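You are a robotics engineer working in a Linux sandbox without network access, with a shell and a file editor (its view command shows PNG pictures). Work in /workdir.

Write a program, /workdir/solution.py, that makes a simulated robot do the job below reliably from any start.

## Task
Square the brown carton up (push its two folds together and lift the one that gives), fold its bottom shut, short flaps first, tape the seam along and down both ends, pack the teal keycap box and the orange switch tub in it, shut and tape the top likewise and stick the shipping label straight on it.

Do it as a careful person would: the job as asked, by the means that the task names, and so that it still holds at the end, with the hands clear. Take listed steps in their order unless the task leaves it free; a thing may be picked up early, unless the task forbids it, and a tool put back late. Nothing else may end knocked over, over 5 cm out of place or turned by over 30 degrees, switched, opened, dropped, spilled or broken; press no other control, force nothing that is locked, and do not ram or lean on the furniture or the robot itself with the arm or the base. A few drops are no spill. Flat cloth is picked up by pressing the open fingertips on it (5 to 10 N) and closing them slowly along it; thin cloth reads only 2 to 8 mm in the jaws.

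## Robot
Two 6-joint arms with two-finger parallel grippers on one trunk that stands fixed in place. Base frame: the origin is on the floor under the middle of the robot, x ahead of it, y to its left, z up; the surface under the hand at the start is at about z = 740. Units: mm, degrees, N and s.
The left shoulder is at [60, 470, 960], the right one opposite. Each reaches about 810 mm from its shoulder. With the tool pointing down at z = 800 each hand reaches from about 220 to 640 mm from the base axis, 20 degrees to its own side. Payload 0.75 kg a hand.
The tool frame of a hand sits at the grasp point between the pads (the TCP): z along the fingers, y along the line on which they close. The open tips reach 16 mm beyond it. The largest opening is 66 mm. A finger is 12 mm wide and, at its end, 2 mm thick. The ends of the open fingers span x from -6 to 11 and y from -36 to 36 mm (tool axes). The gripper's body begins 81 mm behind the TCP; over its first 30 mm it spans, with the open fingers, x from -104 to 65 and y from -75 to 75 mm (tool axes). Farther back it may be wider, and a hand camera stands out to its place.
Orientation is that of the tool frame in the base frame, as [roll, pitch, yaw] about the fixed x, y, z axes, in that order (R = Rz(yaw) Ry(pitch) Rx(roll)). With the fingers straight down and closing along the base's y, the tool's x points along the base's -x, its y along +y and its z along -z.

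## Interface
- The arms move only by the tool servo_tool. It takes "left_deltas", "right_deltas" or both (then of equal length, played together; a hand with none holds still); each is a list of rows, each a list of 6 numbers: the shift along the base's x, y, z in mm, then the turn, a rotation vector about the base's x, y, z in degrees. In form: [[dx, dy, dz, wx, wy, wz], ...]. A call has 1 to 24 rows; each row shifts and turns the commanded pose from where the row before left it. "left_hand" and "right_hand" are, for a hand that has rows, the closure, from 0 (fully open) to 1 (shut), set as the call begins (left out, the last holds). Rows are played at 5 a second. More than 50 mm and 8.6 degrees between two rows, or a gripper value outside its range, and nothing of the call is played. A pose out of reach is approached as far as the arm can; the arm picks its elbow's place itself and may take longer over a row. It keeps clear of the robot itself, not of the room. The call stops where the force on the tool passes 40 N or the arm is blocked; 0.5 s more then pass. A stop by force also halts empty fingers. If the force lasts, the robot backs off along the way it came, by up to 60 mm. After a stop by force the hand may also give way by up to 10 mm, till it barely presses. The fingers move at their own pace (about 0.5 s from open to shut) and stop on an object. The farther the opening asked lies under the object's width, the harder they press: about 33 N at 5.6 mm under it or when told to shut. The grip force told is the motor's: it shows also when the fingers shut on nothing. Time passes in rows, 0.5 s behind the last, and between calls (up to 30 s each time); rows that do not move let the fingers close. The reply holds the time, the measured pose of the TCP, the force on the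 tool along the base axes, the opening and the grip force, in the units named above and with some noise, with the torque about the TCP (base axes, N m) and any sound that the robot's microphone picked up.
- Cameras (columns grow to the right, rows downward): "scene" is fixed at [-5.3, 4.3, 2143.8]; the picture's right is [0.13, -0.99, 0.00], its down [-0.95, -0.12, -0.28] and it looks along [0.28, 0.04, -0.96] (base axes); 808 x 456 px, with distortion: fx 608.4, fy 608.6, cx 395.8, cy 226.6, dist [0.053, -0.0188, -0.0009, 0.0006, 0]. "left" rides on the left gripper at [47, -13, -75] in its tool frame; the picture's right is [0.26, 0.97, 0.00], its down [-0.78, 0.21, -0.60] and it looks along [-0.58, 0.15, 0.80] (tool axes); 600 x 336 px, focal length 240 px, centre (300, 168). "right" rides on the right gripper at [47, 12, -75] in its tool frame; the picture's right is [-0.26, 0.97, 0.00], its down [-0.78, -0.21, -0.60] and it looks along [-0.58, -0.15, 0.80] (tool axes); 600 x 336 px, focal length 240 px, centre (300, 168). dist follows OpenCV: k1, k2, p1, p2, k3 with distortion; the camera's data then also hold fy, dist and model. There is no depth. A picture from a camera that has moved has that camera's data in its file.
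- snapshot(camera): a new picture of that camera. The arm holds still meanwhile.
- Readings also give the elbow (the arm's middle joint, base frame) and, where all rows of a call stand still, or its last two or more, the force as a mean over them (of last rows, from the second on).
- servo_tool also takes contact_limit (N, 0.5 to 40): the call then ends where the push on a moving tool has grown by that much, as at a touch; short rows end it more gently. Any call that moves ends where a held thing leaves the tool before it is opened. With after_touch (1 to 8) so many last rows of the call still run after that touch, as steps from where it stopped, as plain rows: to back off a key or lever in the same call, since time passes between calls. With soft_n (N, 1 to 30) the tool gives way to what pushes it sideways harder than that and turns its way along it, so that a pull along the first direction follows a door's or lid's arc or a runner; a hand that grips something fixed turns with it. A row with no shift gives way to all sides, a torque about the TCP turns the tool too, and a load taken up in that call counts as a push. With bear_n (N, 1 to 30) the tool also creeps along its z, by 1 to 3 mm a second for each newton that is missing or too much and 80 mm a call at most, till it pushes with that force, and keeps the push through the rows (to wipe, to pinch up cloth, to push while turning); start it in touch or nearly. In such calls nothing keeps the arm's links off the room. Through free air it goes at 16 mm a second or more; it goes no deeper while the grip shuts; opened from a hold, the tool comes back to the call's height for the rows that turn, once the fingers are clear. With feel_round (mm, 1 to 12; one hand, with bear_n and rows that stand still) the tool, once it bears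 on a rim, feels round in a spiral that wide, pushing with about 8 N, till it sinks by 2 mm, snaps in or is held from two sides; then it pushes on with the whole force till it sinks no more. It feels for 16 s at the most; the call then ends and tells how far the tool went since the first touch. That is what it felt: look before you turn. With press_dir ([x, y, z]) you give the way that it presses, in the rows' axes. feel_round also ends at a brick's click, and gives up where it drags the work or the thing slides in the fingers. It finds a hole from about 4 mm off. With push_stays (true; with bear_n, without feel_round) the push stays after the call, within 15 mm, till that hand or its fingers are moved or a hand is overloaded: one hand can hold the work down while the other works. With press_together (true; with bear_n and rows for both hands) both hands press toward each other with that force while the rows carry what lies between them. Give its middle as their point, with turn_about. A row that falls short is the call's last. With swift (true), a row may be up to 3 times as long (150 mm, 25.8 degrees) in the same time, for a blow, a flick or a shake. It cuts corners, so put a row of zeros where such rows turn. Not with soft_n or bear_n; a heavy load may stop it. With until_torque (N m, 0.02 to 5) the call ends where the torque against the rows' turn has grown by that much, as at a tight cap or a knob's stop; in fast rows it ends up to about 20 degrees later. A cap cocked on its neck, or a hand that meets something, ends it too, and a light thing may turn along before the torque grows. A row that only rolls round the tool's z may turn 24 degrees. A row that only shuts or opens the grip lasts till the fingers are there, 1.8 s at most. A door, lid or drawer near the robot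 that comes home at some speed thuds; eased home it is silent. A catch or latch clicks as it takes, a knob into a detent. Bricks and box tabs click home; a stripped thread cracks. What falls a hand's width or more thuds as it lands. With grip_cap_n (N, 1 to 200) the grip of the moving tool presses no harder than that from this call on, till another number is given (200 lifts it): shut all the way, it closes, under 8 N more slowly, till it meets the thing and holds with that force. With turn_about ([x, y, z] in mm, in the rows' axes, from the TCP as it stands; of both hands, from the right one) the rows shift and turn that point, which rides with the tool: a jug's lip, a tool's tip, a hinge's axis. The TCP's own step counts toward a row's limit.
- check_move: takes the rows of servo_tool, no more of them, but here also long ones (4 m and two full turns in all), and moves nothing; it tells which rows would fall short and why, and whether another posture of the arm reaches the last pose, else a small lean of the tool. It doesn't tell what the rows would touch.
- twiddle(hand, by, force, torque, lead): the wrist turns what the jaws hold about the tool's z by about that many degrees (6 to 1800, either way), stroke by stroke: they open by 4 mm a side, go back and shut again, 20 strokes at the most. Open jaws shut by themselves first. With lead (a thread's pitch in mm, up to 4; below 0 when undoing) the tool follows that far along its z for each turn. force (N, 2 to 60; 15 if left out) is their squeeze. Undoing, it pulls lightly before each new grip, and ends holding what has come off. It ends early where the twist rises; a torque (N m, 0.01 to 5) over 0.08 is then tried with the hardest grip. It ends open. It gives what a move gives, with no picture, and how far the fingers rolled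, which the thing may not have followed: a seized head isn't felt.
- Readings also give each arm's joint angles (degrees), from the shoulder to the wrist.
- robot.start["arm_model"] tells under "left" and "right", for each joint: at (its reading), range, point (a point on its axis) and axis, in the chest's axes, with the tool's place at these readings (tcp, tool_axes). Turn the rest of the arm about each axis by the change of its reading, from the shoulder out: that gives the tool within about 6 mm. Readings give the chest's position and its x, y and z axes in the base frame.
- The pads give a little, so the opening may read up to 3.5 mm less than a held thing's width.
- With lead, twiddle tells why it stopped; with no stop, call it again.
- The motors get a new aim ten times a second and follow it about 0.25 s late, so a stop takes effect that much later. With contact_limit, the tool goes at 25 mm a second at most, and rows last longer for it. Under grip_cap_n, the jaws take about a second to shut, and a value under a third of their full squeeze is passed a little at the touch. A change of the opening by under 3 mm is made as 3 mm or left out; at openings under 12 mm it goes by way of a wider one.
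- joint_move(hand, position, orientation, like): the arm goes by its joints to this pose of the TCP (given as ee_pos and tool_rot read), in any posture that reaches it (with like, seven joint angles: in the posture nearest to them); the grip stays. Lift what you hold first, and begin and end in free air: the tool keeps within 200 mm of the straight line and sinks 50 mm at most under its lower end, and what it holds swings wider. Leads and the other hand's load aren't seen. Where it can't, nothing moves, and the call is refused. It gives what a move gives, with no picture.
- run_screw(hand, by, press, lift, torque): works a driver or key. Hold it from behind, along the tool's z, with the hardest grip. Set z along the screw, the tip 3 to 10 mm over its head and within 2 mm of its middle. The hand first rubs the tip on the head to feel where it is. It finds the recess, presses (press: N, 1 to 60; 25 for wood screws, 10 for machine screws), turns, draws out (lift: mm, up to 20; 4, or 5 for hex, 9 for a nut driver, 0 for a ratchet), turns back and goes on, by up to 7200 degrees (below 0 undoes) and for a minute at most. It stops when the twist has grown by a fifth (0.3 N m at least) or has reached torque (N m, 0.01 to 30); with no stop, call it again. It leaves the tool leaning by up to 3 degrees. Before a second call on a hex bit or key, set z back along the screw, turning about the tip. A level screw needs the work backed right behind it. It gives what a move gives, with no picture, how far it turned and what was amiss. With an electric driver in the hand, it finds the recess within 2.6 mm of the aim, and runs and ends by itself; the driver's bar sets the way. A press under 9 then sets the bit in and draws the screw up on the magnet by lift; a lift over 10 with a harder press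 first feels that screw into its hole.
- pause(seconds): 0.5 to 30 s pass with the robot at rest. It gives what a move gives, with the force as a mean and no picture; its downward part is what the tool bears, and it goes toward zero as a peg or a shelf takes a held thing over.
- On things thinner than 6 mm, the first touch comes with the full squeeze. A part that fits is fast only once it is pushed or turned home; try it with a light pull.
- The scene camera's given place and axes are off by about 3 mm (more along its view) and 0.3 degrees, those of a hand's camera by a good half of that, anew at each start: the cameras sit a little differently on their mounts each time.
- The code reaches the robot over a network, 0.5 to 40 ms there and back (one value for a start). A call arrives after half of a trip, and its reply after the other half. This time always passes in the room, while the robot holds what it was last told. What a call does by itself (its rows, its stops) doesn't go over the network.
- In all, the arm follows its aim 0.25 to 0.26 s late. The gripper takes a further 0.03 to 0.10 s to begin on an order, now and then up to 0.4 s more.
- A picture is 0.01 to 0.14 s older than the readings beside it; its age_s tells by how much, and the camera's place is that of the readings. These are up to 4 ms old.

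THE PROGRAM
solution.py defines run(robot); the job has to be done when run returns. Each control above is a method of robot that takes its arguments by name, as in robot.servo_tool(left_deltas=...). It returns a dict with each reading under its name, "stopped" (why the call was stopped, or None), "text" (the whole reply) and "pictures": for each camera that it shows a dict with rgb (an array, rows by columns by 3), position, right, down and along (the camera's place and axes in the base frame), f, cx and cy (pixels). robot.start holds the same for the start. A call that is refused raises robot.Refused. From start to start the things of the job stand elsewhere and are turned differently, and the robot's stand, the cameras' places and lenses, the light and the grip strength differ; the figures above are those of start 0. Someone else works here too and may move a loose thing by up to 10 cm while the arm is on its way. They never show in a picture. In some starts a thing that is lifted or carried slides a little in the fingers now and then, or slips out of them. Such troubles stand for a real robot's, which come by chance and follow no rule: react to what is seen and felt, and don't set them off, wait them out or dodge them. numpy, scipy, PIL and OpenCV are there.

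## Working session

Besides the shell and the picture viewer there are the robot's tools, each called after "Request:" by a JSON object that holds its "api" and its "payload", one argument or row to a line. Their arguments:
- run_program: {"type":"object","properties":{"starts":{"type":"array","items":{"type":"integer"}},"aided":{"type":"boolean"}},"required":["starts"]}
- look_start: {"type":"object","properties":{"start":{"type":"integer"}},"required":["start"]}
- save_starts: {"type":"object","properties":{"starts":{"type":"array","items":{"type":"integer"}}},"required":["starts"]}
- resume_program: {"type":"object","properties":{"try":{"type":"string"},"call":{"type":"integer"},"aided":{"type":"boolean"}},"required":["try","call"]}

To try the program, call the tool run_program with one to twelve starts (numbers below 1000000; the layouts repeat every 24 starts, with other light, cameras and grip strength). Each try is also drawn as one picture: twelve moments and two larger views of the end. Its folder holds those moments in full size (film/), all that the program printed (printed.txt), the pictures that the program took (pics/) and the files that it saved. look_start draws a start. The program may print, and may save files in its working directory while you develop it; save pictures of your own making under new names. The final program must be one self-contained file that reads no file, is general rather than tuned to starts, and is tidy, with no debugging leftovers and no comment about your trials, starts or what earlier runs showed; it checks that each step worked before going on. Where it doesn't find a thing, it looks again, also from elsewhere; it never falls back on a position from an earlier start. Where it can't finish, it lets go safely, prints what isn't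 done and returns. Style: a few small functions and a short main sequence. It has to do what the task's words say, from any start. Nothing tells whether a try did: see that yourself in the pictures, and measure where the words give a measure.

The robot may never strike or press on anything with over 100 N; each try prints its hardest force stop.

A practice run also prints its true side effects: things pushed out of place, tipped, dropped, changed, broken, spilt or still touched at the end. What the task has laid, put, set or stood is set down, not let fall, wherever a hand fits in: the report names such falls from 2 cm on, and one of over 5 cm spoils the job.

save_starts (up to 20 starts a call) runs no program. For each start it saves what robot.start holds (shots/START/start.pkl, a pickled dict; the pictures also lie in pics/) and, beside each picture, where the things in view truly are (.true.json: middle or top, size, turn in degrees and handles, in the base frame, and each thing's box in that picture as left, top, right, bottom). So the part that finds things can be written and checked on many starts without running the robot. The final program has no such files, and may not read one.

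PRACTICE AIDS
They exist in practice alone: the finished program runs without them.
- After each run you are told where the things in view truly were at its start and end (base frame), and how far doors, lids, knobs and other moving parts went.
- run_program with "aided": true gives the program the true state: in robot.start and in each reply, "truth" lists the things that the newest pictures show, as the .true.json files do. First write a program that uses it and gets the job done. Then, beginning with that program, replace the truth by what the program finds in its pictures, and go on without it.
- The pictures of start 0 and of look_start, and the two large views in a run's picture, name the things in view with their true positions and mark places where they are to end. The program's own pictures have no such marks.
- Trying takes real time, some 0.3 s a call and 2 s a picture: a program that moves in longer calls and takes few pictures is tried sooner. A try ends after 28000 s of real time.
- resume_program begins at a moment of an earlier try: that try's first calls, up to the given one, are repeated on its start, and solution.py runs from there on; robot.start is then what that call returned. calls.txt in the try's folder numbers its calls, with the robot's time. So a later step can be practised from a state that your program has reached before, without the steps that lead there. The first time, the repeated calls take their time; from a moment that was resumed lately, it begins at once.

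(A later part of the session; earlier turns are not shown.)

Request:
{"api": "run_program", "payload": {
  "starts": [3,4,5,6],
  "aided": true
}}

```text
start 3: the program ran to its end; ended at 372 s after 237 calls; force stops 0; side effects: none; picture: runs/081_start3/film.png
truly, at the start (base frame, mm): teal keycap box middle [319.0, -69.0, 756.0], turned -81.0 degrees; brown carton inside top [390.0, 281.0, 818.0], turned -114.0 degrees; orange switch tub middle [424.0, -154.0, 771.0], turned -77.0 degrees; shipping label middle [599.0, 20.0, 815.0], turned -110.0 degrees; brown carton left bottom flap middle [366.0, 325.0, 748.0], turned to 0.0 degrees (shut 90.0, open 0.0); brown carton left wall middle [439.0, 292.0, 748.0], turned to 2.0 degrees (shut 90.0, open 0.0); brown carton front bottom flap middle [350.0, 299.0, 742.0], turned to 0.0 degrees (shut 90.0, open 0.0); brown carton left top flap middle [512.0, 260.0, 748.0], turned to 0.0 degrees (shut 90.0, open 0.0); blue tape gun middle [448.0, 527.0, 769.0], turned 15.0 degrees; brown carton front top flap middle [503.0, 231.0, 742.0], turned to 0.0 degrees (shut 90.0, open 0.0); brown carton right wall middle [353.0, 100.0, 744.0], turned to 2.0 degrees (shut 90.0, open 0.0); brown carton back bottom flap middle [289.0, 162.0, 751.0], turned to 0.0 degrees (shut 90.0, open 0.0); brown carton back wall middle [366.0, 128.0, 751.0], turned to 178.0 degrees (shut 90.0, open 0.0); brown carton back top flap middle [442.0, 94.0, 751.0], turned to 0.0 degrees (shut 90.0, open 0.0); label feeder middle [630.0, 9.0, 777.0], turned -110.0 degrees
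truly, at the end (base frame, mm): brown carton middle [375.0, 189.0, 861.0], turned -75.0 degrees; teal keycap box middle [369.0, -332.0, 756.0], turned -91.0 degrees; brown carton inside top [449.0, 209.0, 901.0], turned -75.0 degrees; orange switch tub middle [508.0, -339.0, 771.0], turned -93.0 degrees; shipping label middle [599.0, 20.0, 815.0], turned -110.0 degrees; brown carton right bottom flap middle [475.0, 63.0, 941.0], turned to 5.6 degrees (shut 90.0, open 0.0); brown carton left bottom flap middle [415.0, 254.0, 939.0], turned to 18.4 degrees (shut 90.0, open 0.0); brown carton front bottom flap middle [369.0, 187.0, 945.0], turned to -9.6 degrees (shut 90.0, open 0.0); brown carton back bottom flap middle [519.0, 136.0, 945.0], turned to -1.3 degrees (shut 90.0, open 0.0); brown carton right wall middle [474.0, 59.0, 861.0], turned to 53.3 degrees (shut 90.0, open 0.0); brown carton left wall middle [419.0, 265.0, 861.0], turned to 53.3 degrees (shut 90.0, open 0.0); brown carton back wall middle [518.0, 136.0, 861.0], turned to 126.7 degrees (shut 90.0, open 0.0); brown carton right top flap middle [474.0, 59.0, 782.0], turned to -0.1 degrees (shut 90.0, open 0.0); brown carton left top flap middle [419.0, 265.0, 782.0], turned to 0.0 degrees (shut 90.0, open 0.0)
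truly, parts that move: brown carton left bottom flap turns from 90 (shut) to 0 (open) degrees: 0 at the start, 0 to 84.2 on the way, 18.4 at the end; brown carton left wall turns from 90 (shut) to 0 (open) degrees: 2 at the start, 2 to 91.5 on the way, 53.3 at the end; brown carton front bottom flap turns from 90 (shut) to 0 (open) degrees: 0 at the start, -15.6 to 0.1 on the way, -9.6 at the end; brown carton left top flap turns from 90 (shut) to 0 (open) degrees: 0 at the start, 0 to 0 on the way, 0 at the end; brown carton front top flap turns from 90 (shut) to 0 (open) degrees: 0 at the start, -1.2 to 0.9 on the way, -0.4 at the end; brown carton right wall turns from 90 (shut) to 0 (open) degrees: 2 at the start, 2 to 91.5 on the way, 53.3 at the end; brown carton back bottom flap turns from 90 (shut) to 0 (open) degrees: 0 at the start, -4.2 to 0 on the way, -1.3 at the end; brown carton back wall turns from 90 (shut) to 0 (open) degrees: 178 at the start, 88.5 to 178 on the way, 126.7 at the end
the right hand cannot get to where it is needed: trying again

start 4: the program ran to its end; ended at 473 s after 283 calls; force stops 0; side effects: none; picture: runs/081_start4/film.png
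truly, at the start (base frame, mm): teal keycap box middle [411.0, -232.0, 756.0], turned -144.0 degrees; brown carton inside top [414.0, 258.0, 818.0], turned -54.0 degrees; orange switch tub middle [457.0, -50.0, 771.0], turned 177.0 degrees; shipping label middle [634.0, -122.0, 815.0], turned -101.0 degrees; brown carton left bottom flap middle [363.0, 259.0, 748.0], turned to 0.0 degrees (shut 90.0, open 0.0); brown carton left wall middle [428.0, 306.0, 748.0], turned to 2.0 degrees (shut 90.0, open 0.0); brown carton front bottom flap middle [378.0, 232.0, 742.0], turned to 0.0 degrees (shut 90.0, open 0.0); brown carton left top flap middle [493.0, 353.0, 748.0], turned to 0.0 degrees (shut 90.0, open 0.0); brown carton front top flap middle [513.0, 331.0, 742.0], turned to 0.0 degrees (shut 90.0, open 0.0); brown carton back bottom flap middle [466.0, 111.0, 751.0], turned to 0.0 degrees (shut 90.0, open 0.0); brown carton back wall middle [534.0, 160.0, 751.0], turned to 178.0 degrees (shut 90.0, open 0.0); brown carton back top flap middle [602.0, 209.0, 751.0], turned to 0.0 degrees (shut 90.0, open 0.0); blue tape gun middle [504.0, 537.0, 769.0], turned 11.0 degrees
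truly, at the end (base frame, mm): brown carton middle [412.0, 174.0, 861.0], turned -76.0 degrees; teal keycap box middle [419.0, -338.0, 756.0], turned 179.0 degrees; brown carton inside top [486.0, 192.0, 901.0], turned -76.0 degrees; orange switch tub middle [580.0, -338.0, 771.0], turned 135.0 degrees; shipping label middle [634.0, -122.0, 815.0], turned -101.0 degrees; brown carton left bottom flap middle [457.0, 243.0, 939.0], turned to 20.3 degrees (shut 90.0, open 0.0); brown carton right bottom flap middle [510.0, 52.0, 941.0], turned to 4.9 degrees (shut 90.0, open 0.0); brown carton front bottom flap middle [406.0, 173.0, 945.0], turned to -8.9 degrees (shut 90.0, open 0.0); brown carton left wall middle [461.0, 256.0, 861.0], turned to 59.0 degrees (shut 90.0, open 0.0); brown carton back bottom flap middle [559.0, 131.0, 945.0], turned to -1.4 degrees (shut 90.0, open 0.0); brown carton right wall middle [509.0, 48.0, 861.0], turned to 59.0 degrees (shut 90.0, open 0.0); brown carton back wall middle [558.0, 131.0, 861.0], turned to 121.0 degrees (shut 90.0, open 0.0); brown carton left top flap middle [461.0, 256.0, 782.0], turned to 0.3 degrees (shut 90.0, open 0.0); brown carton right top flap middle [509.0, 49.0, 782.0], turned to -0.0 degrees (shut 90.0, open 0.0)
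truly, parts that move: brown carton left bottom flap turns from 90 (shut) to 0 (open) degrees: 0 at the start, 0 to 81.5 on the way, 20.3 at the end; brown carton left wall turns from 90 (shut) to 0 (open) degrees: 2 at the start, 2 to 92.2 on the way, 59 at the end; brown carton front bottom flap turns from 90 (shut) to 0 (open) degrees: 0 at the start, -13.8 to 0.1 on the way, -8.9 at the end; brown carton left top flap turns from 90 (shut) to 0 (open) degrees: 0 at the start, 0 to 0.5 on the way, 0.3 at the end; brown carton front top flap turns from 90 (shut) to 0 (open) degrees: 0 at the start, -2.2 to 1.1 on the way, -0.3 at the end; brown carton back bottom flap turns from 90 (shut) to 0 (open) degrees: 0 at the start, -2.7 to 0.6 on the way, -1.4 at the end; brown carton back wall turns from 90 (shut) to 0 (open) degrees: 178 at the start, 87.8 to 178 on the way, 121 at the end; brown carton back top flap turns from 90 (shut) to 0 (open) degrees: 0 at the start, 0 to 1.4 on the way, 0.7 at the end
the flat carton does not slide to a free place: trying again
a flap is stuck: trying again

start 5: the program ran to its end; ended at 403 s after 245 calls; force stops 0; side effects: none; picture: runs/081_start5/film.png
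truly, at the start (base frame, mm): teal keycap box middle [340.0, -69.0, 756.0], turned 139.0 degrees; brown carton inside top [442.0, 386.0, 818.0], turned -120.0 degrees; orange switch tub middle [363.0, 65.0, 771.0], turned 155.0 degrees; shipping label middle [546.0, 20.0, 815.0], turned -103.0 degrees; brown carton left bottom flap middle [422.0, 433.0, 748.0], turned to 0.0 degrees (shut 90.0, open 0.0); brown carton front bottom flap middle [404.0, 409.0, 742.0], turned to 0.0 degrees (shut 90.0, open 0.0); brown carton right wall middle [385.0, 211.0, 744.0], turned to 2.0 degrees (shut 90.0, open 0.0); brown carton left wall middle [491.0, 392.0, 748.0], turned to 2.0 degrees (shut 90.0, open 0.0); brown carton right top flap middle [454.0, 171.0, 744.0], turned to -0.0 degrees (shut 90.0, open 0.0); brown carton right bottom flap middle [316.0, 252.0, 744.0], turned to -0.0 degrees (shut 90.0, open 0.0); brown carton back bottom flap middle [328.0, 280.0, 751.0], turned to 0.0 degrees (shut 90.0, open 0.0); blue tape gun middle [438.0, 599.0, 769.0], turned 14.0 degrees; brown carton back wall middle [400.0, 237.0, 751.0], turned to 178.0 degrees (shut 90.0, open 0.0); brown carton back top flap middle [472.0, 195.0, 751.0], turned to 0.0 degrees (shut 90.0, open 0.0); label feeder middle [578.0, 13.0, 777.0], turned -103.0 degrees; brown carton left top flap middle [560.0, 352.0, 748.0], turned to 0.0 degrees (shut 90.0, open 0.0)
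truly, at the end (base frame, mm): brown carton middle [357.0, 228.0, 861.0], turned -71.0 degrees; brown carton inside top [429.0, 253.0, 901.0], turned -71.0 degrees; shipping label middle [547.0, 20.0, 815.0], turned -103.0 degrees; brown carton left bottom flap middle [390.0, 288.0, 936.0], turned to 29.8 degrees (shut 90.0, open 0.0); brown carton right bottom flap middle [462.0, 104.0, 941.0], turned to 1.4 degrees (shut 90.0, open 0.0); brown carton left wall middle [397.0, 306.0, 861.0], turned to 52.4 degrees (shut 90.0, open 0.0); brown carton front bottom flap middle [345.0, 224.0, 943.0], turned to -18.2 degrees (shut 90.0, open 0.0); brown carton right wall middle [462.0, 103.0, 861.0], turned to 52.4 degrees (shut 90.0, open 0.0); brown carton back bottom flap middle [503.0, 181.0, 945.0], turned to -1.3 degrees (shut 90.0, open 0.0); brown carton back wall middle [502.0, 181.0, 861.0], turned to 127.6 degrees (shut 90.0, open 0.0); brown carton left top flap middle [397.0, 306.0, 782.0], turned to -0.0 degrees (shut 90.0, open 0.0); brown carton right top flap middle [462.0, 102.0, 782.0], turned to -1.2 degrees (shut 90.0, open 0.0); brown carton front top flap middle [357.0, 228.0, 778.0], turned to 0.1 degrees (shut 90.0, open 0.0); brown carton back top flap middle [501.0, 180.0, 778.0], turned to 1.6 degrees (shut 90.0, open 0.0); label feeder middle [578.0, 13.0, 777.0], turned -103.0 degrees; carton leaflet middle [757.0, 354.0, 873.0], turned -86.0 degrees
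truly, parts that move: brown carton left bottom flap turns from 90 (shut) to 0 (open) degrees: 0 at the start, 0 to 76.7 on the way, 29.8 at the end; brown carton front bottom flap turns from 90 (shut) to 0 (open) degrees: 0 at the start, -32.8 to 0.1 on the way, -18.2 at the end; brown carton right wall turns from 90 (shut) to 0 (open) degrees: 2 at the start, 2 to 91.2 on the way, 52.4 at the end; brown carton left wall turns from 90 (shut) to 0 (open) degrees: 2 at the start, 2 to 91.2 on the way, 52.4 at the end; brown carton right top flap turns from 90 (shut) to 0 (open) degrees: -0 at the start, -1.5 to -0 on the way, -1.2 at the end; brown carton right bottom flap turns from 90 (shut) to 0 (open) degrees: -0 at the start, -0 to 14 on the way, 1.4 at the end; brown carton back bottom flap turns from 90 (shut) to 0 (open) degrees: 0 at the start, -3.9 to 0 on the way, -1.3 at the end; brown carton back wall turns from 90 (shut) to 0 (open) degrees: 178 at the start, 88.8 to 178 on the way, 127.6 at the end
a flap is stuck: trying again

start 6: the program ran to its end; ended at 422 s after 267 calls; force stops 0; side effects: none; picture: runs/081_start6/film.png
truly, at the start (base frame, mm): teal keycap box middle [399.0, -127.0, 756.0], turned -76.0 degrees; brown carton inside top [302.0, 359.0, 818.0], turned -73.0 degrees; orange switch tub middle [393.0, 6.0, 771.0], turned -75.0 degrees; shipping label middle [556.0, 65.0, 815.0], turned -102.0 degrees; brown carton right bottom flap middle [317.0, 175.0, 744.0], turned to -0.0 degrees (shut 90.0, open 0.0); brown carton back bottom flap middle [304.0, 203.0, 751.0], turned to 0.0 degrees (shut 90.0, open 0.0); brown carton back wall middle [384.0, 228.0, 751.0], turned to 178.0 degrees (shut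 90.0, open 0.0); brown carton left top flap middle [407.0, 423.0, 748.0], turned to 0.0 degrees (shut 90.0, open 0.0); brown carton front top flap middle [419.0, 396.0, 742.0], turned to 0.0 degrees (shut 90.0, open 0.0); brown carton left wall middle [330.0, 399.0, 748.0], turned to 2.0 degrees (shut 90.0, open 0.0); label feeder middle [589.0, 58.0, 777.0], turned -102.0 degrees; brown carton back top flap middle [464.0, 253.0, 751.0], turned to 0.0 degrees (shut 90.0, open 0.0); blue tape gun middle [419.0, 613.0, 769.0], turned 11.0 degrees; brown carton left bottom flap middle [254.0, 376.0, 748.0], turned to 0.0 degrees (shut 90.0, open 0.0); brown carton front bottom flap middle [259.0, 346.0, 742.0], turned to 0.0 degrees (shut 90.0, open 0.0); carton leaflet middle [757.0, 372.0, 873.0], turned -94.0 degrees
truly, at the end (base frame, mm): brown carton middle [359.0, 211.0, 861.0], turned -93.0 degrees; brown carton inside top [436.0, 207.0, 901.0], turned -93.0 degrees; orange switch tub middle [479.0, -345.0, 771.0], turned -118.0 degrees; shipping label middle [567.0, 67.0, 815.0], turned -103.0 degrees; brown carton right bottom flap middle [432.0, 96.0, 935.0], turned to 32.7 degrees (shut 90.0, open 0.0); brown carton left bottom flap middle [428.0, 265.0, 931.0], turned to 43.9 degrees (shut 90.0, open 0.0); brown carton back bottom flap middle [512.0, 156.0, 944.0], turned to -13.9 degrees (shut 90.0, open 0.0); brown carton right wall middle [425.0, 77.0, 861.0], turned to 71.9 degrees (shut 90.0, open 0.0); brown carton left wall middle [437.0, 290.0, 861.0], turned to 71.9 degrees (shut 90.0, open 0.0); brown carton front bottom flap middle [349.0, 211.0, 944.0], turned to -14.7 degrees (shut 90.0, open 0.0); brown carton back wall middle [503.0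, 156.0, 861.0], turned to 108.1 degrees (shut 90.0, open 0.0); brown carton right top flap middle [424.0, 76.0, 782.0], turned to -1.4 degrees (shut 90.0, open 0.0); brown carton left top flap middle [437.0, 290.0, 782.0], turned to 0.3 degrees (shut 90.0, open 0.0); brown carton back top flap middle [502.0, 156.0, 778.0], turned to 0.5 degrees (shut 90.0, open 0.0); brown carton front top flap middle [359.0, 211.0, 778.0], turned to 0.3 degrees (shut 90.0, open 0.0); label feeder middle [589.0, 58.0, 777.0], turned -102.0 degrees
truly, parts that move: brown carton right bottom flap turns from 90 (shut) to 0 (open) degrees: -0 at the start, -0.2 to 63.2 on the way, 32.7 at the end; brown carton back bottom flap turns from 90 (shut) to 0 (open) degrees: 0 at the start, -31.8 to 0.6 on the way, -13.9 at the end; brown carton back wall turns from 90 (shut) to 0 (open) degrees: 178 at the start, 88 to 178 on the way, 108.1 at the end; brown carton left top flap turns from 90 (shut) to 0 (open) degrees: 0 at the start, 0 to 0.5 on the way, 0.3 at the end; brown carton front top flap turns from 90 (shut) to 0 (open) degrees: 0 at the start, -7.9 to 0.8 on the way, 0.3 at the end; brown carton left wall turns from 90 (shut) to 0 (open) degrees: 2 at the start, 2 to 92 on the way, 71.9 at the end; brown carton back top flap turns from 90 (shut) to 0 (open) degrees: 0 at the start, 0 to 11.1 on the way, 0.5 at the end; brown carton left bottom flap turns from 90 (shut) to 0 (open) degrees: 0 at the start, 0 to 90.4 on the way, 43.9 at the end
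the keycap box is not in the fingers: trying again
the keycap box is not in the fingers: trying again
a flap is stuck: trying again
```

```bash
cd /workdir; ls; ls runs | tail -5; wc s2/*.py; cat lg.sh; cat lc.sh
```

```text
an.py
ba0.pkl
ba0.py
ba1.py
ba13.pkl
ba3.pkl
boxfit.py
cal
dry.py
e1.py
ed.py
ex
fr.py
fr2.py
fr3.py
getlay.py
kin.py
lay
lay.py
lc.sh
lg.sh
lib0.py
m0.npy
m13.npy
m3.npy
mk.sh
mont.py
off.py
pics
post.sh
qs.py
runs
s2
s2_072
s2_078
sh.py
shots
solution.py
src
start0
t1.py
t10.py
t2.py
t3.py
t4.py
t5.py
t6.py
t7.py
t8.py
t9.py
t_blk.py
t_cal.py
t_col.py
t_d.py
t_f.py
t_g.py
t_h.py
t_k.py
t_l.py
t_o.py
t_pack.py
t_s.py
t_turn.py
t_v.py
t_x.py
tp.sh
ts.py
v
080_start4
081_start3
081_start4
081_start5
081_start6
   177    689   4950 s2/a_geom.py
   176    954   8428 s2/b_arm.py
   148    986   7310 s2/c_plan.py
   183   1140   8815 s2/d_cam.py
   328   2365  17745 s2/e_see.py
   644   3862  31225 s2/f_job.py
   434   2740  21266 s2/g_tape.py
    24     52    609 s2/h_main.py
   133   1344  10563 s2/z_dev.py
  2247  14132 110911 total
#!/bin/bash
# lg.sh RUN [start] : brief logs of a run;  V=1 verbose; FROM=regex skips up to it
for d in /workdir/runs/0$1_start${2:-*} /workdir/runs/$1_start${2:-*}; do [ -d $d ] || continue; echo "--- ${d##*/}"
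if [ -n "$V" ]; then cat $d/log.txt; else grep -v '^ ' $d/log.txt; fi | sed -n "/${FROM:-.}/,\$p" | sed -e 's/\. / /g; s/\.\]/]/g; s/  */ /g; s/\[ /[/g; s/ \]/]/g; s/ w6[56]\.[0-9]//g; s/ w0\.[0-9]//g; s/_scores:[0-9]*//; s/ margins//; s/== STAGE/==/' | cut -c1-${W:-200}; done
#!/bin/bash
# lc.sh RUN START FROM TO : calls of a run
V=1 ./lg.sh $1 $2 | awk -v a=$3 -v b=$4 '{if (match($0,/#[0-9]+/)) n=substr($0,RSTART+1,RLENGTH-1)+0; if (n>=a && n<=b) print}' | grep -v 'PIC\|^ plan \|^ route\|MOVED\| observe:' | sed -E 's/ ([a-z]{1,4})[a-z_]*:([0-9]+)/ \1\2/' | cut -c1-${W:-150}
```

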